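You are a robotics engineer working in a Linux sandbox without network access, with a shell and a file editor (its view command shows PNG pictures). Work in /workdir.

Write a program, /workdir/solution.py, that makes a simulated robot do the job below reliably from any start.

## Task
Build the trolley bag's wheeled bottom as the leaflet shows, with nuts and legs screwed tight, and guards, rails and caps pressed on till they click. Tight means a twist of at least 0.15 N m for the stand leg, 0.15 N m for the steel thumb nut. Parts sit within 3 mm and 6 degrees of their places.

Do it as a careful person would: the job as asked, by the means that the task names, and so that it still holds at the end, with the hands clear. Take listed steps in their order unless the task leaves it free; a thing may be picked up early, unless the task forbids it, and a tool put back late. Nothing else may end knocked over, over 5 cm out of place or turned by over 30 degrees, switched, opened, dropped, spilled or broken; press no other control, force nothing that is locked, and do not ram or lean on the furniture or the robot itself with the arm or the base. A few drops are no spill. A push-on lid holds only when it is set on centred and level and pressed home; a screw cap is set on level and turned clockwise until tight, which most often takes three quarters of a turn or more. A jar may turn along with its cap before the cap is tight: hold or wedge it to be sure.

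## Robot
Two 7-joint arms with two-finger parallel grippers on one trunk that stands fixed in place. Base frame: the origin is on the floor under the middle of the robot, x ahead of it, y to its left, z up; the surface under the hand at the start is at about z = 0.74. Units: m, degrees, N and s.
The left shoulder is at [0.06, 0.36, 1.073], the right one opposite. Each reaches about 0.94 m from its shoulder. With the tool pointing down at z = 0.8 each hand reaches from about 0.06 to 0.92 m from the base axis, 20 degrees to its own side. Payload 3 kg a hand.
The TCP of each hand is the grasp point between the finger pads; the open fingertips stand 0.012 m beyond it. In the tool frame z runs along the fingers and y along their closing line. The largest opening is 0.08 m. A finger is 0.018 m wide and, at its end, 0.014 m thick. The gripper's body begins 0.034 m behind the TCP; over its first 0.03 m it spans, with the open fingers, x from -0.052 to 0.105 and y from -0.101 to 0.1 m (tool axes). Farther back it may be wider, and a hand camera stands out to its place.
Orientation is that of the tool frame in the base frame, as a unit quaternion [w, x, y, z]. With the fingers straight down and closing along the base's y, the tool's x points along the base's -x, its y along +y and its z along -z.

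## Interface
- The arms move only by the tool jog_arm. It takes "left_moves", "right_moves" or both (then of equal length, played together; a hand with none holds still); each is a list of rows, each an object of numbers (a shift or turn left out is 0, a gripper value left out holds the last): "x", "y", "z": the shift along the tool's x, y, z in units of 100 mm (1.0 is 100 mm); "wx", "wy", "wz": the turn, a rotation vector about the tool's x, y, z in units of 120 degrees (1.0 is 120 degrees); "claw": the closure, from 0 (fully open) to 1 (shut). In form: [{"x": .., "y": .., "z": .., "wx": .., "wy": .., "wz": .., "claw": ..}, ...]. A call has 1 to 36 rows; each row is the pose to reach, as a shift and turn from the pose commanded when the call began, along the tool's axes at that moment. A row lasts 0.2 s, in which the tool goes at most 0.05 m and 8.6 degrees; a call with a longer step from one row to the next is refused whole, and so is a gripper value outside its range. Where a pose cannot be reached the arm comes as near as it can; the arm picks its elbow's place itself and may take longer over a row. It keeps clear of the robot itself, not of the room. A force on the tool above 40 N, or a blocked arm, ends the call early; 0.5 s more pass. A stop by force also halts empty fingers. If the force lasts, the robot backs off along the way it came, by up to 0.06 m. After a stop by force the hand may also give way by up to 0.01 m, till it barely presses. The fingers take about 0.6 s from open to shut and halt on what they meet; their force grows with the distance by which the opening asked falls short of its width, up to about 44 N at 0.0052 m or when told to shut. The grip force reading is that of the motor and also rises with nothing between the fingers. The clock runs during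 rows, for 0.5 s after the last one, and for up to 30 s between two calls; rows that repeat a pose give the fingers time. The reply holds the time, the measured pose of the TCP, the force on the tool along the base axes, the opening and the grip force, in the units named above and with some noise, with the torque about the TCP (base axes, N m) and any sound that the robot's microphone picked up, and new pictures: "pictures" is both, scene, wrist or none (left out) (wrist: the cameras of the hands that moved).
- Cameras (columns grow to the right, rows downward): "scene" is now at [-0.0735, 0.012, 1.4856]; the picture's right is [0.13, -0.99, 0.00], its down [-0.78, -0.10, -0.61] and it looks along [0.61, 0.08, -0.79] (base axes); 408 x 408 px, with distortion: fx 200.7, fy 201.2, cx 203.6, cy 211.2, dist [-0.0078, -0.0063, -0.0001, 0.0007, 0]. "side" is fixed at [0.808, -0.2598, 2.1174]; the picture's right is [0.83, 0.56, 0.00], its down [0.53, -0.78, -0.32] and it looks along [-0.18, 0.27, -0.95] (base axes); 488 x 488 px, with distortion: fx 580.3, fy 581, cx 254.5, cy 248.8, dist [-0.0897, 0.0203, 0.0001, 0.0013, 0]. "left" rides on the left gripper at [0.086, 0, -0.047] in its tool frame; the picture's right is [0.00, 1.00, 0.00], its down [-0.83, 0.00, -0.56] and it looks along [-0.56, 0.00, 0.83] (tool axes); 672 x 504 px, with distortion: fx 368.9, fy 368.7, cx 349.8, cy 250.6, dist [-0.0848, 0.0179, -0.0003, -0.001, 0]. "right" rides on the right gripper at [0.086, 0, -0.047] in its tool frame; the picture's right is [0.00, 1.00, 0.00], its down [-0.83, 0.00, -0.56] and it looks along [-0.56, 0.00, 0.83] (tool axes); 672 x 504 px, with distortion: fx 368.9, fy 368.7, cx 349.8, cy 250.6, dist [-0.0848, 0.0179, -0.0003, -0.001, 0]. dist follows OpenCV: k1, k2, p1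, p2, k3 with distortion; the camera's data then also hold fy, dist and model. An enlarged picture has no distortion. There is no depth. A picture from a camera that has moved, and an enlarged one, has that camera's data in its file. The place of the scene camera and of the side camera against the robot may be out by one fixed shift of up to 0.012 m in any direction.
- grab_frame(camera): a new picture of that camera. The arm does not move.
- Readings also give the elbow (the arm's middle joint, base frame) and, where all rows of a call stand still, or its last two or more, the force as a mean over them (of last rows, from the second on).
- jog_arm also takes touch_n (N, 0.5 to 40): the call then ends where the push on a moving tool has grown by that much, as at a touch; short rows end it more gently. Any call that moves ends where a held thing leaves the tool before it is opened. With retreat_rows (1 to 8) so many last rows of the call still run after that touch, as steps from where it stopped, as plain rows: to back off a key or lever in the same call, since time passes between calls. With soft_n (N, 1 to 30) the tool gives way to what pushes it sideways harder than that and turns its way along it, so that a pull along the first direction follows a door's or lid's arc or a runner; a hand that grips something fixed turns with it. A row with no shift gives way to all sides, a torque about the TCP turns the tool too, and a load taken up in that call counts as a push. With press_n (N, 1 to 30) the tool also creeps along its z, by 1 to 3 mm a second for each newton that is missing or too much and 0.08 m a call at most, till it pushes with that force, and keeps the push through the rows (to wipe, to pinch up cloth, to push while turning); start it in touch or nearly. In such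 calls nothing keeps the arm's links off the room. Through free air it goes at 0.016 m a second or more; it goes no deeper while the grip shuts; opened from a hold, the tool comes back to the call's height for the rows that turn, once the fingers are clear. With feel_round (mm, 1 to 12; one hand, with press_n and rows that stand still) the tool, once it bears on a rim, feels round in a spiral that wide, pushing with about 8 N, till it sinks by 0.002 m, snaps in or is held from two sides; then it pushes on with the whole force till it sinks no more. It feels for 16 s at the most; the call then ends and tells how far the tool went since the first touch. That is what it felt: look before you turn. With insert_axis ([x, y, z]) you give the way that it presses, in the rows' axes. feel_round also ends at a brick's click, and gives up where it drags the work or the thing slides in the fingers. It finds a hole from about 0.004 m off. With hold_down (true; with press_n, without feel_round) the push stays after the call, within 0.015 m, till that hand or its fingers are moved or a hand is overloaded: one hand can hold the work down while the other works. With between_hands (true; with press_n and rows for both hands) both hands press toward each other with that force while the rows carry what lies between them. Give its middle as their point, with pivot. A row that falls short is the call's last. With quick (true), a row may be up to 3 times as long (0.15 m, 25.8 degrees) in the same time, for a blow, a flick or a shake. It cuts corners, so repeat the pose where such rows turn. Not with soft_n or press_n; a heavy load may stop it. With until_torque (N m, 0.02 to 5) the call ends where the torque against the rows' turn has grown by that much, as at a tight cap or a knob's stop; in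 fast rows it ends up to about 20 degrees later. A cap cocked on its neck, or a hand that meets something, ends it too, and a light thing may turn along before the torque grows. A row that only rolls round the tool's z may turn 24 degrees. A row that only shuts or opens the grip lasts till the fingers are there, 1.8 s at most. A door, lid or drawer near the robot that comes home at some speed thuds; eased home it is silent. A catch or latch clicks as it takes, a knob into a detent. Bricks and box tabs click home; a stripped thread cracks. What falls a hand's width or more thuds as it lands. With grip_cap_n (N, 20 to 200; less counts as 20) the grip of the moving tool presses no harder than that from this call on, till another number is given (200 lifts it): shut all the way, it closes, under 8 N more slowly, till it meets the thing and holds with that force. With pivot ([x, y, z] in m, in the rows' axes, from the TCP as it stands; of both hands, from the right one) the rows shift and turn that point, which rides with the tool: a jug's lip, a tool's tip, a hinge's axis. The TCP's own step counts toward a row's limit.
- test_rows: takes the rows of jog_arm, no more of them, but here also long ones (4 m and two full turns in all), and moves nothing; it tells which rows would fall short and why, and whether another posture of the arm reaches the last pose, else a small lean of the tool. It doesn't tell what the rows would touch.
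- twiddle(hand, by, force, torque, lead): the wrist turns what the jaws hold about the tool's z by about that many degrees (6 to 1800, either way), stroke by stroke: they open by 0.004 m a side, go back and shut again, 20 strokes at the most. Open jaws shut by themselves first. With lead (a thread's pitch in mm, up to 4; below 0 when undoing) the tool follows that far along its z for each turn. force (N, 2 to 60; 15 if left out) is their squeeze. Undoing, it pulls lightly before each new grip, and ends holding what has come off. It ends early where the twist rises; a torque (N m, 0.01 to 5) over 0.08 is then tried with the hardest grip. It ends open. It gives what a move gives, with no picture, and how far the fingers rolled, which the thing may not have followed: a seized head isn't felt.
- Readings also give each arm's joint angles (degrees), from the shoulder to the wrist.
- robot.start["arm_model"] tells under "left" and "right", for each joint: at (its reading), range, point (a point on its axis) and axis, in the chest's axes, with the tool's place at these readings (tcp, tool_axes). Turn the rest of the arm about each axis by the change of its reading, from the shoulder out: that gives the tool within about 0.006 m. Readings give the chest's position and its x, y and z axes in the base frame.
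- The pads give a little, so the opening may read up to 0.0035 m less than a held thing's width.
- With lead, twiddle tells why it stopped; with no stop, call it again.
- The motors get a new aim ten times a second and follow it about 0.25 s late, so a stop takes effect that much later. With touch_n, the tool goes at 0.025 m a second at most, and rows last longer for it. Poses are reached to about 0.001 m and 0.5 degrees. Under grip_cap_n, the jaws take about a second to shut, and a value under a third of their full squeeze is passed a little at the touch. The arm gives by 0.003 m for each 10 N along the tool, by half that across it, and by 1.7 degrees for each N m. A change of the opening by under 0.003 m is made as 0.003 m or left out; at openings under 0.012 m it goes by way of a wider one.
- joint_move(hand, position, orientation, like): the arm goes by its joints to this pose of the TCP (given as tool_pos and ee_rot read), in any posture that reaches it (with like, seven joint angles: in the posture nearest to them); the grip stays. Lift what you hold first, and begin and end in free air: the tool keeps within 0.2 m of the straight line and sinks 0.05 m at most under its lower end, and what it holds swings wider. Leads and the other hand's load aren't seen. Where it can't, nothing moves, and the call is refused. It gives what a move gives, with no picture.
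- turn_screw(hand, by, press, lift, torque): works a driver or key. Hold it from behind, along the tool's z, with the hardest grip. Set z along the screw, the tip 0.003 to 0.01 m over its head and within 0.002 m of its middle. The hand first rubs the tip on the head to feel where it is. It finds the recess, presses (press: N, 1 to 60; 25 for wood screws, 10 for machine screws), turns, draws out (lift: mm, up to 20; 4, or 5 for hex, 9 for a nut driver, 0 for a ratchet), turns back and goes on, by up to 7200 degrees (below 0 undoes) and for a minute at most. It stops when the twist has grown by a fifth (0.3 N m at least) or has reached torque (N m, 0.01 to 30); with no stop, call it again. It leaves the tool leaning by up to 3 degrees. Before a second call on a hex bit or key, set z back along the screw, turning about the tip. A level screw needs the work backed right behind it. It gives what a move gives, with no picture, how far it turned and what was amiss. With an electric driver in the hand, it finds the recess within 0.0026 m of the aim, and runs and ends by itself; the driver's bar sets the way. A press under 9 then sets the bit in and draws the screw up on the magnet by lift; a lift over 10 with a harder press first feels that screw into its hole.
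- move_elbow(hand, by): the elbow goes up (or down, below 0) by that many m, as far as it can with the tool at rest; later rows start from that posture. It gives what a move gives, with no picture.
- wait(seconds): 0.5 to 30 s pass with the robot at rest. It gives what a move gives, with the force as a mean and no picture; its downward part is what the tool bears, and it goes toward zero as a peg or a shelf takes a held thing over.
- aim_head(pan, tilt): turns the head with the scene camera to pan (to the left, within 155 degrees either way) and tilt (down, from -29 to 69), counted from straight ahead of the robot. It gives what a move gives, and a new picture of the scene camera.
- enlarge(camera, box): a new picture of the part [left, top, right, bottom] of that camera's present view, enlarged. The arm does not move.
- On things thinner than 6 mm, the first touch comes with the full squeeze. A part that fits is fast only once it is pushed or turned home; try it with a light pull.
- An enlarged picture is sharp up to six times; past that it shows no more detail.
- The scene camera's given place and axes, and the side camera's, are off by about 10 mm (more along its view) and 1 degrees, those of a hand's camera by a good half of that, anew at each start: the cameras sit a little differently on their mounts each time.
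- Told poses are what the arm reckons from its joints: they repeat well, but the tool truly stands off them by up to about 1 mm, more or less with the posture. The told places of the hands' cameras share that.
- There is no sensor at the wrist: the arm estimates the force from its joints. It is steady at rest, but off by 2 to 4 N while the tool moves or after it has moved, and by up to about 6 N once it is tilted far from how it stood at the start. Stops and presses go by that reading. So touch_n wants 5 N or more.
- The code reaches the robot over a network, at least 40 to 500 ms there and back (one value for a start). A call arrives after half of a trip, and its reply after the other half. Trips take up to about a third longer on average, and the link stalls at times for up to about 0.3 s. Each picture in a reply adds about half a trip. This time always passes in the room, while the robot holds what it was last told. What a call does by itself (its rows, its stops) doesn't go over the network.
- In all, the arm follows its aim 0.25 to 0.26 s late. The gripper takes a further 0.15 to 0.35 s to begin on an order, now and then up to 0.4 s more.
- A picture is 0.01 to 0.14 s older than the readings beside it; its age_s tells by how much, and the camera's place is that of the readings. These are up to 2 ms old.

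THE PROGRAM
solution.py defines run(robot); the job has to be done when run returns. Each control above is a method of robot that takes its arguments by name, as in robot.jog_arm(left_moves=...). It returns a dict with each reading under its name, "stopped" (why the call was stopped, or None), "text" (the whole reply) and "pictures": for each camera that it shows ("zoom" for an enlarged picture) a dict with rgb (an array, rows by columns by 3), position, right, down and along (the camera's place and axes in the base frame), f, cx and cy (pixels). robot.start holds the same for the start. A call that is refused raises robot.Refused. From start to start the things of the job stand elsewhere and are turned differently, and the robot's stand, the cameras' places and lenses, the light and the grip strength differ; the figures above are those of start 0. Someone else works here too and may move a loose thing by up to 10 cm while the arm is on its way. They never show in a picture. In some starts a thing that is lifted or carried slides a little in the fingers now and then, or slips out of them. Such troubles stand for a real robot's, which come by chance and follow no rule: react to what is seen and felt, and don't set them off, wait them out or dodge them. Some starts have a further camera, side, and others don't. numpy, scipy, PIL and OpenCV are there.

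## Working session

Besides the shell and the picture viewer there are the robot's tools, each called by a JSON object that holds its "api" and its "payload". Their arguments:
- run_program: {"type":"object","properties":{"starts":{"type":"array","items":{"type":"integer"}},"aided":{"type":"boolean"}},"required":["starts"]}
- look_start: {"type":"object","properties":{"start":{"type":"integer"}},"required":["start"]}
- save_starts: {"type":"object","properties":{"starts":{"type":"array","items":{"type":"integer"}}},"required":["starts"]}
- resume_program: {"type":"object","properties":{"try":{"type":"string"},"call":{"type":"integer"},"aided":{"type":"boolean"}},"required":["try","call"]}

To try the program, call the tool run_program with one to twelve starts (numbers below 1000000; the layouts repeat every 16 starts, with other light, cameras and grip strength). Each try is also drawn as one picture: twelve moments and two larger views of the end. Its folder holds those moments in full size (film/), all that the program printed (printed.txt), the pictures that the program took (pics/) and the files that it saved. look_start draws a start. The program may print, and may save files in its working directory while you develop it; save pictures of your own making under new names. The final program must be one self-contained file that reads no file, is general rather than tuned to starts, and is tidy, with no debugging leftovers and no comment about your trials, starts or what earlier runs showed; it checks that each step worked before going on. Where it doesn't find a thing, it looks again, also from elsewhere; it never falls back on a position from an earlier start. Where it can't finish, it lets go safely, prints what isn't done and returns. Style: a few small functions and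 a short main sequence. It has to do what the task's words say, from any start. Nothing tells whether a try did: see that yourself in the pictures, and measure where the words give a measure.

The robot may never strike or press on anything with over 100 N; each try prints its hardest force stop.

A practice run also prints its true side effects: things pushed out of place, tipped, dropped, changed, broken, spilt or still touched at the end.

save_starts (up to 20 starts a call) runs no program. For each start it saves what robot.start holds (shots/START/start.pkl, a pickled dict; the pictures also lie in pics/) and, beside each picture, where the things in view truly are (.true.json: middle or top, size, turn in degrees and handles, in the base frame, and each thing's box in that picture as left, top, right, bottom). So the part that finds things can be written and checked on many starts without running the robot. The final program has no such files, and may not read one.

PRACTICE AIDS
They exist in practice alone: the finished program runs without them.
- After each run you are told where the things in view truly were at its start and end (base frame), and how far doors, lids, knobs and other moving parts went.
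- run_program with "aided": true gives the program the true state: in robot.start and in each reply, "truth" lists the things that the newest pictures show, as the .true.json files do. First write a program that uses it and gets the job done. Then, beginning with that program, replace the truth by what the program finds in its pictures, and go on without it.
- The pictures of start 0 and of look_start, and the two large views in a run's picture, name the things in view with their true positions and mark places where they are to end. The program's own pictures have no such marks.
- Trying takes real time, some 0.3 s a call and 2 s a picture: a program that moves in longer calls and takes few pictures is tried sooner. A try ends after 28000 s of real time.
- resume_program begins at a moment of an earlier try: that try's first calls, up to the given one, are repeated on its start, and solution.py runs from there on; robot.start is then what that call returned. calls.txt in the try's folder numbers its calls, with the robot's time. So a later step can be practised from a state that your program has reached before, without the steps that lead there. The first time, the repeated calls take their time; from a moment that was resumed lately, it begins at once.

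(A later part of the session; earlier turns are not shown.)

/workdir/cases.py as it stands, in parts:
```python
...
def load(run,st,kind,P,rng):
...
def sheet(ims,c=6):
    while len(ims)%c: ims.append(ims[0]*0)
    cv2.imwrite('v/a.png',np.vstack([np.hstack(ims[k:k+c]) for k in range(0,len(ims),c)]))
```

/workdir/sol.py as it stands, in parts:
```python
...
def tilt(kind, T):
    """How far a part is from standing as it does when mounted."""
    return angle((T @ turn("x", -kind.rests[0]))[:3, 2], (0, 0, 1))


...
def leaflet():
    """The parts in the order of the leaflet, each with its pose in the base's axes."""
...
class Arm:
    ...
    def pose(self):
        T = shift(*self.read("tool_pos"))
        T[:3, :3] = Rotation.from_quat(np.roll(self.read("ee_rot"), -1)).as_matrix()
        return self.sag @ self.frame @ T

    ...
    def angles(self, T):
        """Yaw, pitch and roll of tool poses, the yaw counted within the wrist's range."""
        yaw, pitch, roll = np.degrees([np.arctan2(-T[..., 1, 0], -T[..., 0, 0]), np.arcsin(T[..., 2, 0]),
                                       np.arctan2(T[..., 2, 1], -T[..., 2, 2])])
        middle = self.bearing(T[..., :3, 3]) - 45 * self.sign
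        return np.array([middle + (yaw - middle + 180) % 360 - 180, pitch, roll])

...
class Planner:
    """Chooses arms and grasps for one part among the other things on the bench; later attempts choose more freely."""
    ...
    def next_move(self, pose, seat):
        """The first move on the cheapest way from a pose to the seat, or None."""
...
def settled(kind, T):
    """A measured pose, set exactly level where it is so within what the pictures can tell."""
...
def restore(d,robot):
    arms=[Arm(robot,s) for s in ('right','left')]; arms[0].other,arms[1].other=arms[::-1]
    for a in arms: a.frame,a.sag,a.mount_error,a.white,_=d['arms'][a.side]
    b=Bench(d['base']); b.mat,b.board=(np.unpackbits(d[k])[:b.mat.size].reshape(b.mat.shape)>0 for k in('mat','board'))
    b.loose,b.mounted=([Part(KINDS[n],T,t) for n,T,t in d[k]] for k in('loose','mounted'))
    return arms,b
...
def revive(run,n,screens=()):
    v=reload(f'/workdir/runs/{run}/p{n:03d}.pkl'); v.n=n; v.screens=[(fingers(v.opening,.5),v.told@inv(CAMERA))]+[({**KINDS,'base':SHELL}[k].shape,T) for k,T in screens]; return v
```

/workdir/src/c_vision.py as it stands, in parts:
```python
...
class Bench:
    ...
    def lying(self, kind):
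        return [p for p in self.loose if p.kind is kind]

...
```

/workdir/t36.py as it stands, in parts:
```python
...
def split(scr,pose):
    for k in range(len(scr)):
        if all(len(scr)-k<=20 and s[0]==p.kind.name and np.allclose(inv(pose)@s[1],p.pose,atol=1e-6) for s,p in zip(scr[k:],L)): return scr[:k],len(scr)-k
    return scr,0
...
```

```bash
cd /workdir; cat > t74.py <<'E'
# follow the planner offline through its stops
from cases import *
import sys,time
L=[]; sol.log=lambda *a:L.append(a)
for run in sys.argv[1].split(','):
  for st in map(int,sys.argv[2].split(',')):
    arms,b=restore(pickle.load(open(f'runs/{run}/state_{st}.pkl','rb')),R); seat=leaflet()[st]
    p=b.lying(seat.kind)[0]; p.pose=settled(p.kind,p.pose); out=[]; t=time.time()
    for k in range(5):
        m=Planner(arms,b,p).next_move(p.pose,b.base@seat.pose)
        if not m: out.append('NONE'); break
        out.append(f"c{L[-1][1]} {m.arm.side[0]}{m.arm.angles(p.pose@m.spin@m.grasp.tool).round()[:2]}>{(m.goal[:2,3]*1e3).round()}t{tilt(p.kind,m.goal):.0f}")
        if m.final: break
        p.pose=b.base@m.goal
    print(run[4:],st,p.kind.name,*out,round(time.time()-t),flush=True)
E
(python3 t74.py 034_start44,034_start46,034_start52,034_start45 15,14,16 > o1.txt 2>&1 & python3 t74.py 034_start47,034_start48,034_start54,034_start57 15,17,19,11 > o2.txt 2>&1; wait); cat o1.txt o2.txt
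```

```text
start44 15 leg c29.7 l[-58.   2.]>[ -93. -200.]t90 c18.5 r[ 75. -30.]>[-100. -310.]t0 c1.9 r[-0. -0.]>[ -76. -108.]t0 9
start44 14 leg c23.2 l[-30. -32.]>[-100.  225.]t0 c1.9 l[-15.  -0.]>[-76. 108.]t0 4
start44 16 wheel c0.3 l[-0. -0.]>[ 37. 108.]t0 0
start46 15 leg c21.1 l[ 1. 38.]>[ -6. -50.]t0 c1.9 r[28. -0.]>[ -76. -108.]t0 4
start46 14 leg c20.1 r[ -9. -33.]>[-100. -310.]t0 c2.0 r[-1. -0.]>[-76. 108.]t0 4
start46 16 wheel c0.4 l[-0. -0.]>[ 37. 108.]t0 1
start52 15 leg c29.3 r[90. -5.]>[-122.  100.]t90 c18.3 r[ -1. -30.]>[-100. -310.]t0 c1.9 r[-1. -0.]>[ -76. -108.]t0 8
start52 14 leg c17.2 l[-3. 46.]>[-6. 50.]t0 c1.9 r[30. -0.]>[-76. 108.]t0 4
start52 16 wheel c0.4 l[-1. -0.]>[ 37. 108.]t0 0
start45 15 leg c18.4 r[ 12. -32.]>[-100. -310.]t0 c1.9 r[ 8. -0.]>[ -76. -108.]t0 4
start45 14 leg c29.2 l[12.  2.]>[-107. -200.]t90 c18.6 r[ 96. -30.]>[-100. -310.]t0 c1.9 r[ 6. -0.]>[-76. 108.]t0 7
start45 16 wheel c0.3 l[-0. -0.]>[ 37. 108.]t0 1
start47 15 leg c2.0 l[-31.  -0.]>[ -76. -108.]t0 1
start47 17 wheel c0.6 l[ 0. -0.]>[  37. -108.]t0 0
start47 19 guard c0.6 l[19. -0.]>[  37. -108.]t0 1
start47 11 cap c2.0 r[16. -0.]>[-58. -54.]t0 1
start48 15 leg c2.0 l[-1. -0.]>[ -76. -108.]t0 1
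start48 17 wheel c0.3 l[ 0. -0.]>[  37. -108.]t0 1
start48 19 guard c0.3 l[ 0. -0.]>[  37. -108.]t0 1
start48 11 cap c0.4 r[30. -0.]>[-58. -54.]t0 1
start54 15 leg c31.9 l[-55.   4.]>[19.  7.]t90 c20.1 l[ 15. -30.]>[-6. 50.]t0 c1.9 l[-15.  -0.]>[ -76. -108.]t0 4
start54 17 wheel c1.6 l[ 0. -0.]>[  37. -108.]t0 1
start54 19 guard c1.6 l[ 0. -0.]>[  37. -108.]t0 1
start54 11 cap c0.5 r[31. -0.]>[-58. -54.]t0 1
start57 15 leg c31.9 l[-86.   0.]>[-29.  13.]t90 c20.0 r[143. -30.]>[-100. -225.]t0 c1.9 r[38. -0.]>[ -76. -108.]t0 6
start57 17 wheel c0.4 l[-1. -0.]>[  37. -108.]t0 0
start57 19 guard c0.4 l[-0. -0.]>[  37. -108.]t0 1
start57 11 cap c2.8 r[30. -0.]>[-58. -54.]t0 1
```

{"api": "run_program", "payload": {"starts": [55,56,58,59,60,61,62,63,64,68,70,73]}}

```text
start 55: the program ran to its end; ended at 2792 s after 1622 calls; force stops 0; side effects: none; picture: runs/035_start55/film.png
truly, at the start (base frame, m): wheel cradle middle [0.715, 0.508, 0.772], turned -90.0 degrees; trolley wheel middle [0.74, 0.332, 0.776], turned 7.0 degrees; red leg collar middle [0.471, 0.452, 0.752], turned 170.0 degrees; wheel cradle middle [0.715, 0.42, 0.772], turned -90.0 degrees; trolley wheel middle [0.65, 0.332, 0.776], turned 7.0 degrees; red leg collar middle [0.46, 0.584, 0.744], turned 168.0 degrees; kick plate middle [0.745, -0.135, 0.758], turned -90.0 degrees; teal grab handle middle [0.569, -0.135, 0.762], turned -90.0 degrees; steel thumb nut middle [0.482, -0.221, 0.754], turned -110.0 degrees; steel thumb nut middle [0.76, -0.289, 0.752], turned 28.0 degrees; steel thumb nut middle [0.553, -0.314, 0.746], turned 62.0 degrees; steel thumb nut middle [0.608, -0.318, 0.746], turned 158.0 degrees; red wheel guard middle [0.582, 0.508, 0.752], turned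 -90.0 degrees; red wheel guard middle [0.582, 0.42, 0.752], turned -90.0 degrees; stand leg middle [0.566, 0.356, 0.762], turned 0.0 degrees; stand leg middle [0.502, 0.394, 0.762], turned -9.0 degrees
truly, at the end (base frame, m): wheel cradle middle [0.671, 0.014, 0.792], turned -91.0 degrees; trolley wheel middle [0.671, 0.014, 0.802], turned 179.0 degrees; red leg collar middle [0.565, 0.232, 0.772], turned 140.0 degrees; wheel cradle middle [0.677, 0.23, 0.792], turned -92.0 degrees; trolley wheel middle [0.677, 0.23, 0.802], turned -2.0 degrees; red leg collar middle [0.559, 0.017, 0.772], turned 107.0 degrees; kick plate middle [0.699, 0.121, 0.77], turned -92.0 degrees; teal grab handle middle [0.579, 0.125, 0.782], turned -92.0 degrees; steel thumb nut middle [0.627, 0.231, 0.779], turned -59.0 degrees; steel thumb nut middle [0.621, 0.015, 0.779], turned -43.0 degrees; steel thumb nut middle [0.721, 0.012, 0.779], turned 12.0 degrees; steel thumb nut middle [0.727, 0.228, 0.779], turned -167.0 degrees; red wheel guard middle [0.677, 0.23, 0.814], turned -92.0 degrees; red wheel guard middle [0.671, 0.014, 0.814], turned -91.0 degrees; stand leg middle [0.558, 0.017, 0.803], turned 125.0 degrees; stand leg middle [0.564, 0.233, 0.803], turned 114.0 degrees

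start 56: the program ran to its end; ended at 3691 s after 1864 calls; force stops 0; side effects: none; picture: runs/035_start56/film.png
truly, at the start (base frame, m): wheel cradle middle [0.753, 0.502, 0.772], turned 136.0 degrees; trolley wheel middle [0.74, 0.282, 0.776], turned 7.0 degrees; red leg collar middle [0.509, 0.363, 0.752], turned -105.0 degrees; wheel cradle middle [0.715, 0.37, 0.772], turned -90.0 degrees; trolley wheel middle [0.65, 0.282, 0.776], turned 7.0 degrees; red leg collar middle [0.52, 0.533, 0.744], turned -147.0 degrees; kick plate middle [0.745, -0.185, 0.758], turned -90.0 degrees; teal grab handle middle [0.569, -0.185, 0.762], turned -90.0 degrees; steel thumb nut middle [0.719, -0.359, 0.746], turned -140.0 degrees; steel thumb nut middle [0.475, -0.279, 0.754], turned -117.0 degrees; steel thumb nut middle [0.651, -0.36, 0.746], turned 16.0 degrees; steel thumb nut middle [0.729, -0.296, 0.754], turned 94.0 degrees; red wheel guard middle [0.582, 0.458, 0.752], turned -90.0 degrees; red wheel guard middle [0.582, 0.37, 0.752], turned -90.0 degrees; stand leg middle [0.553, 0.307, 0.762], turned -59.0 degrees; stand leg middle [0.485, 0.292, 0.762], turned -70.0 degrees
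truly, at the end (base frame, m): wheel cradle middle [0.669, -0.042, 0.792], turned 89.0 degrees; trolley wheel middle [0.67, -0.044, 0.802], turned 179.0 degrees; red leg collar middle [0.557, 0.174, 0.772], turned -116.0 degrees; wheel cradle middle [0.669, 0.173, 0.792], turned -90.0 degrees; trolley wheel middle [0.669, 0.173, 0.802], turned 0.0 degrees; red leg collar middle [0.556, -0.042, 0.772], turned 140.0 degrees; kick plate middle [0.695, 0.065, 0.77], turned -91.0 degrees; teal grab handle middle [0.575, 0.066, 0.782], turned -90.0 degrees; steel thumb nut middle [0.619, 0.174, 0.779], turned 147.0 degrees; steel thumb nut middle [0.719, 0.174, 0.779], turned -29.0 degrees; steel thumb nut middle [0.719, -0.042, 0.779], turned -63.0 degrees; steel thumb nut middle [0.619, -0.042, 0.779], turned 83.0 degrees; red wheel guard middle [0.669, -0.042, 0.814], turned -90.0 degrees; red wheel guard middle [0.669, 0.173, 0.814], turned -90.0 degrees; stand leg middle [0.556, 0.174, 0.803], turned 108.0 degrees; stand leg middle [0.556, -0.042, 0.803], turned 98.0 degrees
Trying again: the nut is not where it was seen.
Trying again: the nut has slipped in the fingers.

start 58: the program ran to its end; ended at 3262 s after 1580 calls; force stops 0; side effects: none; picture: runs/035_start58/film.png
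truly, at the start (base frame, m): wheel cradle middle [0.677, 0.455, 0.771], turned 82.0 degrees; trolley wheel middle [0.64, 0.232, 0.776], turned 7.0 degrees; red leg collar middle [0.393, 0.408, 0.752], turned -90.0 degrees; wheel cradle middle [0.615, 0.32, 0.772], turned -90.0 degrees; trolley wheel middle [0.55, 0.232, 0.776], turned 7.0 degrees; red leg collar middle [0.393, 0.32, 0.752], turned -90.0 degrees; kick plate middle [0.645, -0.235, 0.758], turned -90.0 degrees; teal grab handle middle [0.469, -0.235, 0.762], turned -90.0 degrees; steel thumb nut middle [0.518, -0.416, 0.746], turned -175.0 degrees; steel thumb nut middle [0.42, -0.35, 0.754], turned -87.0 degrees; steel thumb nut middle [0.382, -0.394, 0.75], turned 103.0 degrees; steel thumb nut middle [0.675, -0.391, 0.751], turned -165.0 degrees; red wheel guard middle [0.482, 0.408, 0.752], turned -90.0 degrees; red wheel guard middle [0.482, 0.32, 0.752], turned -90.0 degrees; stand leg middle [0.465, 0.232, 0.774], turned 90.0 degrees; stand leg middle [0.406, 0.267, 0.761], turned 52.0 degrees
truly, at the end (base frame, m): wheel cradle middle [0.571, -0.081, 0.792], turned 90.0 degrees; trolley wheel middle [0.572, -0.08, 0.802], turned 180.0 degrees; red leg collar middle [0.457, -0.08, 0.772], turned -135.0 degrees; wheel cradle middle [0.574, 0.136, 0.792], turned -91.0 degrees; trolley wheel middle [0.574, 0.136, 0.802], turned 179.0 degrees; red leg collar middle [0.461, 0.136, 0.772], turned -81.0 degrees; kick plate middle [0.597, 0.027, 0.77], turned -91.0 degrees; teal grab handle middle [0.478, 0.029, 0.782], turned -91.0 degrees; steel thumb nut middle [0.624, 0.135, 0.779], turned -96.0 degrees; steel thumb nut middle [0.621, -0.081, 0.779], turned -17.0 degrees; steel thumb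 nut middle [0.524, 0.136, 0.779], turned 23.0 degrees; steel thumb nut middle [0.521, -0.08, 0.779], turned 159.0 degrees; red wheel guard middle [0.571, -0.081, 0.814], turned -90.0 degrees; red wheel guard middle [0.574, 0.136, 0.814], turned -91.0 degrees; stand leg middle [0.458, -0.079, 0.803], turned 131.0 degrees; stand leg middle [0.461, 0.137, 0.803], turned -16.0 degrees
Trying again: no cradle is to be seen.
Trying again: no cradle is to be seen.
Trying again: the nut is not where it was seen.
Trying again: the leg does not go down to its place.

start 59: the program ran to its end; ended at 2595 s after 1480 calls; force stops 0; side effects: none; picture: runs/035_start59/film.png
truly, at the start (base frame, m): wheel cradle middle [0.665, 0.308, 0.772], turned -90.0 degrees; trolley wheel middle [0.69, 0.132, 0.776], turned 3.0 degrees; red leg collar middle [0.41, 0.373, 0.744], turned -115.0 degrees; wheel cradle middle [0.665, 0.22, 0.772], turned -90.0 degrees; trolley wheel middle [0.6, 0.132, 0.776], turned 3.0 degrees; red leg collar middle [0.429, 0.232, 0.752], turned 138.0 degrees; kick plate middle [0.696, -0.334, 0.758], turned -90.0 degrees; teal grab handle middle [0.52, -0.335, 0.762], turned -90.0 degrees; steel thumb nut middle [0.478, -0.518, 0.746], turned -145.0 degrees; steel thumb nut middle [0.48, -0.403, 0.754], turned 87.0 degrees; steel thumb nut middle [0.551, -0.484, 0.754], turned -72.0 degrees; steel thumb nut middle [0.707, -0.433, 0.754], turned -128.0 degrees; red wheel guard middle [0.532, 0.308, 0.752], turned -90.0 degrees; red wheel guard middle [0.53, 0.241, 0.752], turned 95.0 degrees; stand leg middle [0.515, 0.132, 0.774], turned 90.0 degrees; stand leg middle [0.451, 0.315, 0.762], turned 110.0 degrees
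truly, at the end (base frame, m): wheel cradle middle [0.63, 0.031, 0.792], turned -94.0 degrees; trolley wheel middle [0.629, 0.03, 0.802], turned -4.0 degrees; red leg collar middle [0.504, -0.177, 0.772], turned -121.0 degrees; wheel cradle middle [0.616, -0.184, 0.792], turned -94.0 degrees; trolley wheel middle [0.615, -0.183, 0.802], turned -4.0 degrees; red leg collar middle [0.517, 0.039, 0.772], turned 117.0 degrees; kick plate middle [0.647, -0.078, 0.77], turned -94.0 degrees; teal grab handle middle [0.528, -0.07, 0.782], turned -94.0 degrees; steel thumb nut middle [0.68, 0.028, 0.779], turned -69.0 degrees; steel thumb nut middle [0.58, 0.034, 0.779], turned 97.0 degrees; steel thumb nut middle [0.666, -0.188, 0.779], turned -55.0 degrees; steel thumb nut middle [0.566, -0.181, 0.779], turned -77.0 degrees; red wheel guard middle [0.63, 0.031, 0.814], turned -94.0 degrees; red wheel guard middle [0.616, -0.184, 0.814], turned 86.0 degrees; stand leg middle [0.503, -0.177, 0.803], turned 130.0 degrees; stand leg middle [0.517, 0.038, 0.803], turned -39.0 degrees

start 60: the program ran to its end; ended at 3403 s after 1817 calls; force stops 1, the hardest at 40 N; side effects: none; picture: runs/035_start60/film.png
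truly, at the start (base frame, m): wheel cradle middle [0.743, 0.442, 0.772], turned -36.0 degrees; trolley wheel middle [0.74, 0.232, 0.776], turned 4.0 degrees; red leg collar middle [0.46, 0.448, 0.75], turned -88.0 degrees; wheel cradle middle [0.715, 0.32, 0.772], turned -90.0 degrees; trolley wheel middle [0.65, 0.232, 0.776], turned 4.0 degrees; red leg collar middle [0.493, 0.32, 0.752], turned -90.0 degrees; kick plate middle [0.745, -0.235, 0.758], turned -90.0 degrees; teal grab handle middle [0.569, -0.235, 0.762], turned -90.0 degrees; steel thumb nut middle [0.47, -0.412, 0.746], turned 12.0 degrees; steel thumb nut middle [0.639, -0.423, 0.746], turned -3.0 degrees; steel thumb nut middle [0.574, -0.417, 0.746], turned -9.0 degrees; steel thumb nut middle [0.738, -0.419, 0.746], turned 63.0 degrees; red wheel guard middle [0.582, 0.408, 0.752], turned -90.0 degrees; red wheel guard middle [0.582, 0.32, 0.752], turned -90.0 degrees; stand leg middle [0.579, 0.25, 0.762], turned -58.0 degrees; stand leg middle [0.475, 0.27, 0.762], turned 141.0 degrees
truly, at the end (base frame, m): wheel cradle middle [0.664, -0.081, 0.792], turned -92.0 degrees; trolley wheel middle [0.672, 0.135, 0.802], turned -3.0 degrees; red leg collar middle [0.56, 0.138, 0.772], turned -66.0 degrees; wheel cradle middle [0.672, 0.134, 0.792], turned -93.0 degrees; trolley wheel middle [0.664, -0.083, 0.802], turned -2.0 degrees; red leg collar middle [0.551, -0.078, 0.772], turned -151.0 degrees; kick plate middle [0.694, 0.026, 0.77], turned -92.0 degrees; teal grab handle middle [0.573, 0.03, 0.782], turned -92.0 degrees; steel thumb nut middle [0.622, 0.136, 0.779], turned -38.0 degrees; steel thumb nut middle [0.722, 0.132, 0.779], turned 118.0 degrees; steel thumb nut middle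 [0.714, -0.084, 0.779], turned 63.0 degrees; steel thumb nut middle [0.614, -0.08, 0.779], turned 92.0 degrees; red wheel guard middle [0.672, 0.134, 0.814], turned -93.0 degrees; red wheel guard middle [0.664, -0.081, 0.814], turned -92.0 degrees; stand leg middle [0.559, 0.138, 0.803], turned 106.0 degrees; stand leg middle [0.551, -0.078, 0.803], turned 157.0 degrees
Trying again: the cradle has slipped in the fingers.
Trying again: the nut is not where it was seen.
Trying again: the right arm was stopped on its way.
Trying again: the fingers have missed the part.
Trying again: the left arm was stopped on its way.
Trying again: the left arm was stopped on its way.

start 61: the program ran to its end; ended at 2749 s after 1700 calls; force stops 0; side effects: none; picture: runs/035_start61/film.png
truly, at the start (base frame, m): wheel cradle middle [0.715, 0.358, 0.772], turned -90.0 degrees; trolley wheel middle [0.74, 0.182, 0.776], turned 9.0 degrees; red leg collar middle [0.508, 0.318, 0.752], turned -5.0 degrees; wheel cradle middle [0.715, 0.27, 0.772], turned -90.0 degrees; trolley wheel middle [0.65, 0.182, 0.776], turned 9.0 degrees; red leg collar middle [0.478, 0.21, 0.752], turned 119.0 degrees; kick plate middle [0.745, -0.285, 0.758], turned -90.0 degrees; teal grab handle middle [0.569, -0.285, 0.762], turned -90.0 degrees; steel thumb nut middle [0.685, -0.4, 0.754], turned -113.0 degrees; steel thumb nut middle [0.757, -0.408, 0.754], turned 169.0 degrees; steel thumb nut middle [0.469, -0.367, 0.754], turned 168.0 degrees; steel thumb nut middle [0.689, -0.449, 0.746], turned -144.0 degrees; red wheel guard middle [0.582, 0.358, 0.752], turned -90.0 degrees; red wheel guard middle [0.582, 0.27, 0.752], turned -90.0 degrees; stand leg middle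 [0.589, 0.198, 0.762], turned -73.0 degrees; stand leg middle [0.534, 0.204, 0.762], turned 112.0 degrees
truly, at the end (base frame, m): wheel cradle middle [0.671, -0.14, 0.792], turned -92.0 degrees; trolley wheel middle [0.671, -0.141, 0.802], turned 178.0 degrees; red leg collar middle [0.563, 0.079, 0.772], turned -37.0 degrees; wheel cradle middle [0.677, 0.076, 0.792], turned -92.0 degrees; trolley wheel middle [0.677, 0.076, 0.802], turned 178.0 degrees; red leg collar middle [0.559, -0.137, 0.772], turned 103.0 degrees; kick plate middle [0.699, -0.033, 0.77], turned -92.0 degrees; teal grab handle middle [0.579, -0.03, 0.782], turned -91.0 degrees; steel thumb nut middle [0.721, -0.141, 0.779], turned -95.0 degrees; steel thumb nut middle [0.621, -0.139, 0.779], turned 170.0 degrees; steel thumb nut middle [0.727, 0.075, 0.779], turned 172.0 degrees; steel thumb nut middle [0.627, 0.077, 0.779], turned 130.0 degrees; red wheel guard middle [0.671, -0.14, 0.814], turned -92.0 degrees; red wheel guard middle [0.677, 0.076, 0.814], turned -92.0 degrees; stand leg middle [0.558, -0.137, 0.803], turned 105.0 degrees; stand leg middle [0.564, 0.079, 0.803], turned 86.0 degrees
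Trying again: the leg has slipped in the fingers.
Trying again: the wheel has slipped in the fingers.
Trying again: the guard has slipped in the fingers.

start 62: the program ran to its end; ended at 2898 s after 1613 calls; force stops 0; side effects: none; picture: runs/035_start62/film.png
truly, at the start (base frame, m): wheel cradle middle [0.702, 0.334, 0.771], turned -47.0 degrees; trolley wheel middle [0.64, 0.132, 0.776], turned 6.0 degrees; red leg collar middle [0.358, 0.284, 0.751], turned 117.0 degrees; wheel cradle middle [0.615, 0.22, 0.772], turned -90.0 degrees; trolley wheel middle [0.55, 0.132, 0.776], turned 6.0 degrees; red leg collar middle [0.393, 0.22, 0.752], turned -90.0 degrees; kick plate middle [0.645, -0.335, 0.758], turned -90.0 degrees; teal grab handle middle [0.427, -0.369, 0.762], turned -133.0 degrees; steel thumb nut middle [0.615, -0.505, 0.746], turned -92.0 degrees; steel thumb nut middle [0.663, -0.468, 0.754], turned 147.0 degrees; steel thumb nut middle [0.497, -0.49, 0.752], turned -113.0 degrees; steel thumb nut middle [0.379, -0.459, 0.754], turned 157.0 degrees; red wheel guard middle [0.449, 0.335, 0.752], turned -136.0 degrees; red wheel guard middle [0.482, 0.22, 0.752], turned -90.0 degrees; stand leg middle [0.381, 0.106, 0.762], turned 170.0 degrees; stand leg middle [0.372, 0.373, 0.754], turned 7.0 degrees
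truly, at the end (base frame, m): wheel cradle middle [0.568, -0.199, 0.792], turned -94.0 degrees; trolley wheel middle [0.582, 0.017, 0.802], turned 177.0 degrees; red leg collar middle [0.456, -0.192, 0.772], turned 69.0 degrees; wheel cradle middle [0.581, 0.017, 0.792], turned -93.0 degrees; trolley wheel middle [0.568, -0.199, 0.802], turned 176.0 degrees; red leg collar middle [0.469, 0.024, 0.772], turned -96.0 degrees; kick plate middle [0.601, -0.092, 0.77], turned -93.0 degrees; teal grab handle middle [0.481, -0.085, 0.782], turned -94.0 degrees; steel thumb nut middle [0.532, 0.02, 0.779], turned -7.0 degrees; steel thumb nut middle [0.618, -0.202, 0.779], turned 170.0 degrees; steel thumb nut middle [0.519, -0.196, 0.779], turned -4.0 degrees; steel thumb nut middle [0.631, 0.014, 0.779], turned -174.0 degrees; red wheel guard middle [0.581, 0.017, 0.814], turned -93.0 degrees; red wheel guard middle [0.568, -0.199, 0.814], turned -93.0 degrees; stand leg middle [0.469, 0.024, 0.803], turned 85.0 degrees; stand leg middle [0.456, -0.192, 0.803], turned -95.0 degrees

start 63: the program ran to its end; ended at 2914 s after 1763 calls; force stops 0; side effects: none; picture: runs/035_start63/film.png
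truly, at the start (base frame, m): wheel cradle middle [0.777, 0.425, 0.772], turned 130.0 degrees; trolley wheel middle [0.74, 0.232, 0.776], turned 7.0 degrees; red leg collar middle [0.477, 0.426, 0.752], turned -106.0 degrees; wheel cradle middle [0.715, 0.32, 0.772], turned -90.0 degrees; trolley wheel middle [0.65, 0.232, 0.776], turned 7.0 degrees; red leg collar middle [0.455, 0.361, 0.75], turned -146.0 degrees; kick plate middle [0.745, -0.235, 0.758], turned -90.0 degrees; teal grab handle middle [0.569, -0.235, 0.762], turned -90.0 degrees; steel thumb nut middle [0.739, -0.392, 0.751], turned -64.0 degrees; steel thumb nut middle [0.526, -0.41, 0.746], turned 12.0 degrees; steel thumb nut middle [0.478, -0.419, 0.746], turned -97.0 degrees; steel thumb nut middle [0.526, -0.311, 0.754], turned 89.0 degrees; red wheel guard middle [0.563, 0.4, 0.752], turned 108.0 degrees; red wheel guard middle [0.582, 0.32, 0.752], turned -90.0 degrees; stand leg middle [0.565, 0.232, 0.774], turned 90.0 degrees; stand leg middle [0.497, 0.232, 0.774], turned 90.0 degrees
truly, at the end (base frame, m): wheel cradle middle [0.665, -0.088, 0.792], turned 90.0 degrees; trolley wheel middle [0.667, 0.127, 0.802], turned 0.0 degrees; red leg collar middle [0.553, -0.088, 0.772], turned -140.0 degrees; wheel cradle middle [0.667, 0.127, 0.792], turned -90.0 degrees; trolley wheel middle [0.666, -0.089, 0.802], turned 180.0 degrees; red leg collar middle [0.554, 0.128, 0.772], turned -178.0 degrees; kick plate middle [0.692, 0.019, 0.77], turned -90.0 degrees; teal grab handle middle [0.572, 0.02, 0.782], turned -90.0 degrees; steel thumb nut middle [0.716, -0.089, 0.779], turned -102.0 degrees; steel thumb nut middle [0.616, -0.088, 0.779], turned -74.0 degrees; steel thumb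 nut middle [0.617, 0.128, 0.779], turned -26.0 degrees; steel thumb nut middle [0.717, 0.127, 0.779], turned 174.0 degrees; red wheel guard middle [0.665, -0.088, 0.814], turned 90.0 degrees; red wheel guard middle [0.667, 0.127, 0.814], turned -90.0 degrees; stand leg middle [0.553, -0.088, 0.803], turned 132.0 degrees; stand leg middle [0.554, 0.128, 0.803], turned 163.0 degrees
Trying again: the right arm was stopped on its way.
Trying again: the base has moved.
Trying again: the rail is not where it was seen.
Trying again: the left arm was stopped on its way.

start 64: the program ran to its end; ended at 2562 s after 1543 calls; force stops 0; side effects: none; picture: runs/035_start64/film.png
truly, at the start (base frame, m): wheel cradle middle [0.665, 0.508, 0.772], turned -90.0 degrees; trolley wheel middle [0.69, 0.332, 0.776], turned 11.0 degrees; red leg collar middle [0.439, 0.572, 0.744], turned -5.0 degrees; wheel cradle middle [0.665, 0.42, 0.772], turned -90.0 degrees; trolley wheel middle [0.6, 0.332, 0.776], turned 11.0 degrees; red leg collar middle [0.415, 0.386, 0.752], turned -107.0 degrees; kick plate middle [0.695, -0.135, 0.758], turned -90.0 degrees; teal grab handle middle [0.519, -0.135, 0.762], turned -90.0 degrees; steel thumb nut middle [0.712, -0.265, 0.754], turned -11.0 degrees; steel thumb nut middle [0.426, -0.203, 0.754], turned -157.0 degrees; steel thumb nut middle [0.508, -0.315, 0.746], turned -44.0 degrees; steel thumb nut middle [0.424, -0.248, 0.754], turned -40.0 degrees; red wheel guard middle [0.532, 0.508, 0.752], turned -90.0 degrees; red wheel guard middle [0.532, 0.42, 0.752], turned -90.0 degrees; stand leg middle [0.521, 0.306, 0.762], turned -109.0 degrees; stand leg middle [0.447, 0.332, 0.774], turned 90.0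 degrees
truly, at the end (base frame, m): wheel cradle middle [0.615, 0.012, 0.792], turned -90.0 degrees; trolley wheel middle [0.617, 0.228, 0.802], turned 180.0 degrees; red leg collar middle [0.502, 0.013, 0.772], turned -107.0 degrees; wheel cradle middle [0.617, 0.228, 0.792], turned -90.0 degrees; trolley wheel middle [0.614, 0.012, 0.802], turned 0.0 degrees; red leg collar middle [0.504, 0.228, 0.772], turned -111.0 degrees; kick plate middle [0.641, 0.12, 0.77], turned -90.0 degrees; teal grab handle middle [0.521, 0.12, 0.782], turned -90.0 degrees; steel thumb nut middle [0.566, 0.228, 0.779], turned -7.0 degrees; steel thumb nut middle [0.666, 0.228, 0.779], turned -99.0 degrees; steel thumb nut middle [0.665, 0.012, 0.779], turned 28.0 degrees; steel thumb nut middle [0.565, 0.012, 0.779], turned -53.0 degrees; red wheel guard middle [0.615, 0.012, 0.814], turned -90.0 degrees; red wheel guard middle [0.617, 0.228, 0.814], turned -90.0 degrees; stand leg middle [0.503, 0.228, 0.803], turned 126.0 degrees; stand leg middle [0.502, 0.012, 0.803], turned 116.0 degrees

start 68: the program ran to its end; ended at 2802 s after 1498 calls; force stops 0; side effects: none; picture: runs/035_start68/film.png
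truly, at the start (base frame, m): wheel cradle middle [0.715, 0.308, 0.772], turned -90.0 degrees; trolley wheel middle [0.74, 0.132, 0.776], turned 8.0 degrees; red leg collar middle [0.492, 0.356, 0.749], turned -11.0 degrees; wheel cradle middle [0.715, 0.22, 0.772], turned -90.0 degrees; trolley wheel middle [0.65, 0.132, 0.776], turned 8.0 degrees; red leg collar middle [0.467, 0.271, 0.752], turned -117.0 degrees; kick plate middle [0.745, -0.335, 0.758], turned -90.0 degrees; teal grab handle middle [0.567, -0.358, 0.762], turned -113.0 degrees; steel thumb nut middle [0.723, -0.495, 0.75], turned 128.0 degrees; steel thumb nut middle [0.463, -0.485, 0.752], turned -108.0 degrees; steel thumb nut middle [0.604, -0.459, 0.754], turned 106.0 degrees; steel thumb nut middle [0.549, -0.509, 0.746], turned 137.0 degrees; red wheel guard middle [0.594, 0.309, 0.752], turned 28.0 degrees; red wheel guard middle [0.582, 0.22, 0.752], turned -90.0 degrees; stand leg middle [0.553, 0.092, 0.761], turned -77.0 degrees; stand leg middle [0.464, 0.17, 0.761], turned 79.0 degrees
truly, at the end (base frame, m): wheel cradle middle [0.674, 0.035, 0.792], turned -91.0 degrees; trolley wheel middle [0.674, 0.035, 0.802], turned 179.0 degrees; red leg collar middle [0.562, 0.036, 0.772], turned 33.0 degrees; wheel cradle middle [0.668, -0.182, 0.792], turned -91.0 degrees; trolley wheel middle [0.669, -0.182, 0.802], turned 179.0 degrees; red leg collar middle [0.556, -0.179, 0.772], turned -148.0 degrees; kick plate middle [0.697, -0.074, 0.77], turned -91.0 degrees; teal grab handle middle [0.577, -0.071, 0.782], turned -91.0 degrees; steel thumb nut middle [0.719, -0.183, 0.779], turned 84.0 degrees; steel thumb nut middle [0.619, -0.181, 0.779], turned -137.0 degrees; steel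 thumb nut middle [0.724, 0.033, 0.779], turned 129.0 degrees; steel thumb nut middle [0.624, 0.035, 0.779], turned -141.0 degrees; red wheel guard middle [0.668, -0.182, 0.814], turned 89.0 degrees; red wheel guard middle [0.674, 0.035, 0.814], turned -91.0 degrees; stand leg middle [0.555, 0.103, 0.761], turned -9.0 degrees; stand leg middle [0.561, 0.037, 0.803], turned 90.0 degrees
Trying again: the nut is not where it was seen.
Trying again: the leg is not where it was seen.
Trying again: the leg is not where it was seen.
Trying again: the leg is not where it was seen.
Trying again: the leg is not where it was seen.
Trying again: the leg is not where it was seen.
Trying again: the leg is not where it was seen.
Trying again: the guard is not where it was seen.

start 70: the program ran to its end; ended at 3025 s after 1672 calls; force stops 0; side effects: none; picture: runs/035_start70/film.png
truly, at the start (base frame, m): wheel cradle middle [0.815, 0.508, 0.772], turned -90.0 degrees; trolley wheel middle [0.84, 0.332, 0.776], turned 2.0 degrees; red leg collar middle [0.567, 0.479, 0.752], turned 1.0 degrees; wheel cradle middle [0.885, 0.436, 0.772], turned -97.0 degrees; trolley wheel middle [0.75, 0.332, 0.776], turned 3.0 degrees; red leg collar middle [0.581, 0.583, 0.744], turned -133.0 degrees; kick plate middle [0.845, -0.135, 0.758], turned -90.0 degrees; teal grab handle middle [0.669, -0.135, 0.762], turned -90.0 degrees; steel thumb nut middle [0.85, -0.291, 0.752], turned -178.0 degrees; steel thumb nut middle [0.661, -0.318, 0.746], turned 97.0 degrees; steel thumb nut middle [0.572, -0.268, 0.754], turned 28.0 degrees; steel thumb nut middle [0.629, -0.255, 0.754], turned 90.0 degrees; red wheel guard middle [0.689, 0.531, 0.752], turned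 22.0 degrees; red wheel guard middle [0.682, 0.42, 0.752], turned -90.0 degrees; stand leg middle [0.757, 0.427, 0.762], turned -72.0 degrees; stand leg middle [0.616, 0.342, 0.762], turned -55.0 degrees
truly, at the end (base frame, m): wheel cradle middle [0.761, 0.012, 0.792], turned -91.0 degrees; trolley wheel middle [0.762, 0.011, 0.802], turned 178.0 degrees; red leg collar middle [0.649, 0.014, 0.772], turned -40.0 degrees; wheel cradle middle [0.766, 0.228, 0.792], turned -91.0 degrees; trolley wheel middle [0.766, 0.228, 0.802], turned 179.0 degrees; red leg collar middle [0.653, 0.229, 0.772], turned 172.0 degrees; kick plate middle [0.789, 0.119, 0.77], turned 89.0 degrees; teal grab handle middle [0.669, 0.121, 0.782], turned -91.0 degrees; steel thumb nut middle [0.712, 0.013, 0.779], turned -1.0 degrees; steel thumb nut middle [0.812, 0.011, 0.779], turned 48.0 degrees; steel thumb nut middle [0.816, 0.227, 0.779], turned 118.0 degrees; steel thumb nut middle [0.716, 0.229, 0.779], turned 161.0 degrees; red wheel guard middle [0.761, 0.012, 0.814], turned 89.0 degrees; red wheel guard middle [0.766, 0.228, 0.814], turned -91.0 degrees; stand leg middle [0.649, 0.014, 0.803], turned -71.0 degrees; stand leg middle [0.653, 0.23, 0.803], turned -11.0 degrees
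Trying again: the rail is not where it was seen.

start 73: the program ran to its end; ended at 2974 s after 1577 calls; force stops 0; side effects: none; picture: runs/035_start73/film.png
truly, at the start (base frame, m): wheel cradle middle [0.626, 0.449, 0.772], turned 77.0 degrees; trolley wheel middle [0.59, 0.282, 0.776], turned 9.0 degrees; red leg collar middle [0.31, 0.481, 0.752], turned -145.0 degrees; wheel cradle middle [0.565, 0.37, 0.772], turned -90.0 degrees; trolley wheel middle [0.5, 0.282, 0.776], turned 9.0 degrees; red leg collar middle [0.305, 0.336, 0.75], turned -41.0 degrees; kick plate middle [0.595, -0.185, 0.758], turned -90.0 degrees; teal grab handle middle [0.419, -0.185, 0.762], turned -90.0 degrees; steel thumb nut middle [0.388, -0.366, 0.746], turned 117.0 degrees; steel thumb nut middle [0.556, -0.331, 0.754], turned -85.0 degrees; steel thumb nut middle [0.49, -0.364, 0.746], turned -99.0 degrees; steel thumb nut middle [0.618, -0.305, 0.754], turned 173.0 degrees; red wheel guard middle [0.432, 0.458, 0.752], turned -90.0 degrees; red wheel guard middle [0.432, 0.37, 0.752], turned -90.0 degrees; stand leg middle [0.423, 0.296, 0.762], turned 135.0 degrees; stand leg middle [0.368, 0.277, 0.762], turned -85.0 degrees
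truly, at the end (base frame, m): wheel cradle middle [0.517, -0.031, 0.792], turned 87.0 degrees; trolley wheel middle [0.527, 0.185, 0.802], turned 177.0 degrees; red leg collar middle [0.406, -0.026, 0.772], turned 136.0 degrees; wheel cradle middle [0.527, 0.185, 0.792], turned -93.0 degrees; trolley wheel middle [0.517, -0.031, 0.802], turned -3.0 degrees; red leg collar middle [0.414, 0.189, 0.772], turned -57.0 degrees; kick plate middle [0.548, 0.077, 0.77], turned -92.0 degrees; teal grab handle middle [0.428, 0.081, 0.782], turned -92.0 degrees; steel thumb nut middle [0.477, 0.187, 0.779], turned -167.0 degrees; steel thumb nut middle [0.468, -0.029, 0.779], turned -84.0 degrees; steel thumb nut middle [0.577, 0.183, 0.779], turned -21.0 degrees; steel thumb nut middle [0.568, -0.033, 0.779], turned 165.0 degrees; red wheel guard middle [0.517, -0.031, 0.814], turned -93.0 degrees; red wheel guard middle [0.527, 0.185, 0.814], turned -93.0 degrees; stand leg middle [0.414, 0.19, 0.803], turned 158.0 degrees; stand leg middle [0.405, -0.026, 0.803], turned 99.0 degrees
Trying again: the left arm was stopped on its way.
```

```bash
cd /workdir; grep -c GIVING runs/035_*/log.txt | tr '\n' ' '; R=035 N=1500 python3 t49.py 68:14:15 58:0:1 58:14:15; sed -n '/^STATE 15/,/^STATE 16/p' runs/035_start68/log.txt | grep -E "^(plan|\[\(|taken|measure|hunt)" | cut -c1-250 | head -14;  for s in 55 56 58 59 60 61 62 63 64 68 70 73; do echo "$s $(grep -E '^(tight|loose|idle) ' runs/035_start$s/log.txt | sed -E 's/tight ([a-z]+) ([01]) ([01]) ([01]).*/\2\3\4/; s/loose.*/-/; s/idle.*/|/' | tr '\n' ' ')"; done
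```

```text
runs/035_start55/log.txt:0 runs/035_start56/log.txt:0 runs/035_start58/log.txt:0 runs/035_start59/log.txt:0 runs/035_start60/log.txt:0 runs/035_start61/log.txt:0 runs/035_start62/log.txt:0 runs/035_start63/log.txt:0 runs/035_start64/log.txt:0 runs/035_start68/log.txt:1 runs/035_start70/log.txt:0 runs/035_start73/log.txt:0 68:14:15 p201m(465,172,761 t92 0.76) p203m(465,172,762 t92 0.75) take l1 p206m(533,-382,774 t0 0.75) p207m(532,-382,774 t0 0.75) take l9 f5 g4 g3 g2 g1 g0 loose g0 tight g0 tight g0 p236m(557,104,762 t92 0.74) p238m(556,104,763 t93 0) T:it was seen g1 g3 p251m(556,104,762 t92 0.74) p253m(556,104,762 t93 0) T:it was seen g0 g-2 p268m(557,104,761 t92 0.75) p270m(556,104,762 t93 0) T:it was seen g-1 g-2 p285m(557,104,762 t92 0.74) p287m(556,104,763 t93 0) T:it was seen g0 g3 p302m(557,104,762 t92 0.77) p304m(556,104,763 t93 0) T:it was seen g0 g-1 p319m(556,104,761 t92 0.75) p321m(556,104,762 t93 0) T:it was seen
58:0:1 p17m(614,320,772 t0 0.65) p18m(614,320,772 t0 0.65) take l1 g0 T:to be seen g5 g3 p33H(561,194,783 t155 0.19) p35H(303,130,778 t169 0.22) p37H(287,79,801 t171 0.23) p39H(338,251,768 t171 0.19) p41H(333,-47,799 t145 0.13) T:to be seen g6 g4 p56H(541,155,795 t167 0.29) p58H(534,-159,814 t164 0.18) p60H(294,184,767 t174 0.28) p62H(345,1,774 t147 0.25) p64H(676,455,770 t16 0.59) p66m(676,456,770 t16 0.54) p67m(676,455,770 t16 0.53) take l1 g0
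58:14:15 p251m(404,267,762 t93 0.74) p252m(404,267,762 t93 0.67) take l1 p255m(529,27,781 t94 0.64) p257m(528,28,781 t93 0.57) take l6 l7 l0 T:to its place g0 p273H(534,27,781 t94 0.68) p275m(534,27,781 t94 0.65) p276m(534,27,781 t93 0.58) take l1 p279m(529,79,794 t0 0.66) p280m(529,78,794 t0 0.59) take l5 g5 g3 g2 g1 g0 loose g0 g1 tight g1 tight g0 p316m(464,232,774 t0 0.67) p318m(464,232,775 t0 0.65) take l4 g5 g4 g2 g1 g0 tight g1 tight g1
measure leg [556.7 103.8 761.5] 91.9 0.74 [0.76, 0.74]
plan right False [ 90. -12.   0.] [ -1. -10.   0.] [-122.  100.  -14.] 90 0 0 False
measure leg [556.2 103.8 762.7] 92.8 0 [0.82, 0.0]
[('leg', 0.71, 93), ('wheel', 0.68, 3), ('wheel', 0.67, 3), ('guard', 0.87, 1), ('guard', 0.84, 1)]
measure leg [556.5 103.9 761.5] 91.8 0.74 [0.74, 0.74]
plan right False [ 90. -12.   0.] [ -1. -10.   0.] [-122.  100.  -14.] 90 0 0 False
measure leg [556.4 103.8 762.4] 93.0 0 [0.84, 0.0]
[('leg', 0.74, 91), ('wheel', 0.84, 1), ('wheel', 0.84, 2), ('guard', 0.88, 0), ('guard', 0.85, 5)]
measure leg [556.6 103.8 761.2] 91.7 0.75 [0.75, 0.75]
plan right False [ 90. -12.   0.] [ 74. -10.   0.] [ -93. -200.   -6.] 90 0 0 False
measure leg [556.4 103.8 762.1] 92.9 0 [0.83, 0.0]
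[('leg', 0.73, 89), ('wheel', 0.73, 3), ('wheel', 0.72, 2), ('guard', 0.9, 1), ('guard', 0.9, 1)]
measure leg [556.6 103.8 761.7] 91.8 0.74 [0.76, 0.74]
plan right False [ 90. -12.   0.] [-46. -10.   0.] [ -82. -243.   -6.] 90 0 0 False
55 | - - 010 010 | - 100 010 | - 100 110 | - 010 010 | - 100 100 | - - 100 100 
56 | - 101 | - - 100 010 | - - 100 001 | - - 100 001 | - 100 100 | - - - 001 
58 | 100 - 100 | - 110 | - 100 100 | 100 010 | - 100 100 | 100 110 
59 | - 010 111 | - 100 110 | - - 010 010 | - - 010 010 | - 100 100 | - 100 100 
60 | - - 100 110 | - 010 110 | - - 010 010 | - 100 010 | - 100 100 | - 110 
61 | - - 010 010 | - - 010 010 | - 010 010 | 010 010 | - 100 100 | - 100 100 
62 | - 100 010 | - - 110 | - 010 010 | - - 010 010 | - 100 100 | - 100 100 
63 | - - 011 | - - - 001 | - 110 | - - 010 110 | - 100 100 | - 100 100 
64 | - 100 001 | - - 001 | - - 001 | - - 100 100 | - 100 100 | - - 100 100 
68 | - 010 010 | - 010 110 | - 010 010 | 010 010 | - 010 100 
70 | - - 010 010 | - 010 010 | - 100 010 | - 010 010 | - 100 100 | - 110 
73 | - - 010 010 | - - 110 | - 100 010 | - 100 010 | - 100 100 | 110 
```

```bash
cd /workdir; cat show.py | head -20; sed -n '1,/^STATE 0/p' runs/035_start58/log.txt | grep -E "picture|^\[\(" | cut -c1-400 | tail -12; python3 - <<'E'
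from cases import *
ims=[]
for run,n in (('035_start68',237),('035_start68',238),('035_start58',14),('035_start58',15),('035_start58',16),('035_start58',63)):
    v=revive(run,n); ims.append((255*(v.rgb[...,::-1]/255.)**.8).astype(np.uint8))
sheet(ims,3)
E
```

```text
from sol import *
import sys,glob
# show.py run n1 n2 ... [scale]
run=sys.argv[1]; ns=[int(a) for a in sys.argv[2:] if a.isdigit()]
sc=float(next((a for a in sys.argv[2:] if '.' in a),0.75)); ims=[]
for n in ns:
    v=reload(f'runs/{run}/p{n:03d}.pkl'); im=cv2.resize((255*(v.rgb[...,::-1]/255.)**(1/1.2)).astype(np.uint8),None,fx=sc,fy=sc,interpolation=cv2.INTER_AREA if sc<1 else cv2.INTER_CUBIC)
    cv2.putText(im,f"{n} {v.p['tag']}",(4,14),0,.5,(0,255,255)); ims.append(im)
c=min(len(ims),max(1,int(1600//ims[0].shape[1])))
while len(ims)%c: ims.append(ims[0]*0)
cv2.imwrite('v/a.png',np.vstack([np.hstack(ims[k:k+c]) for k in range(0,len(ims),c)]))
   picture 5 cal
   picture 6 survey
   picture 7 survey
   picture 8 survey
   picture 9 cal
   picture 10 cal
   picture 11 cal
   picture 12 cal
   picture 13 survey
   picture 14 survey
   picture 15 survey
[('cradle', 0.65, 2), ('nut', 0.8, 3), ('nut', 0.77, 15), ('nut', 0.72, 16), ('nut', 0.67, 22), ('kick plate', 0.69, 1), ('rail', 0.88, 6), ('rail', 0.82, 11), ('handle', 0.77, 1), ('cap', 0.79, 1), ('cap', 0.76, 3), ('collar', 0.68, 4), ('collar', 0.66, 11), ('leg', 0.78, 94), ('leg', 0.61, 4), ('wheel', 0.74, 1), ('wheel', 0.65, 1), ('guard', 0.87, 1), ('guard', 0.82, 1)]
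```

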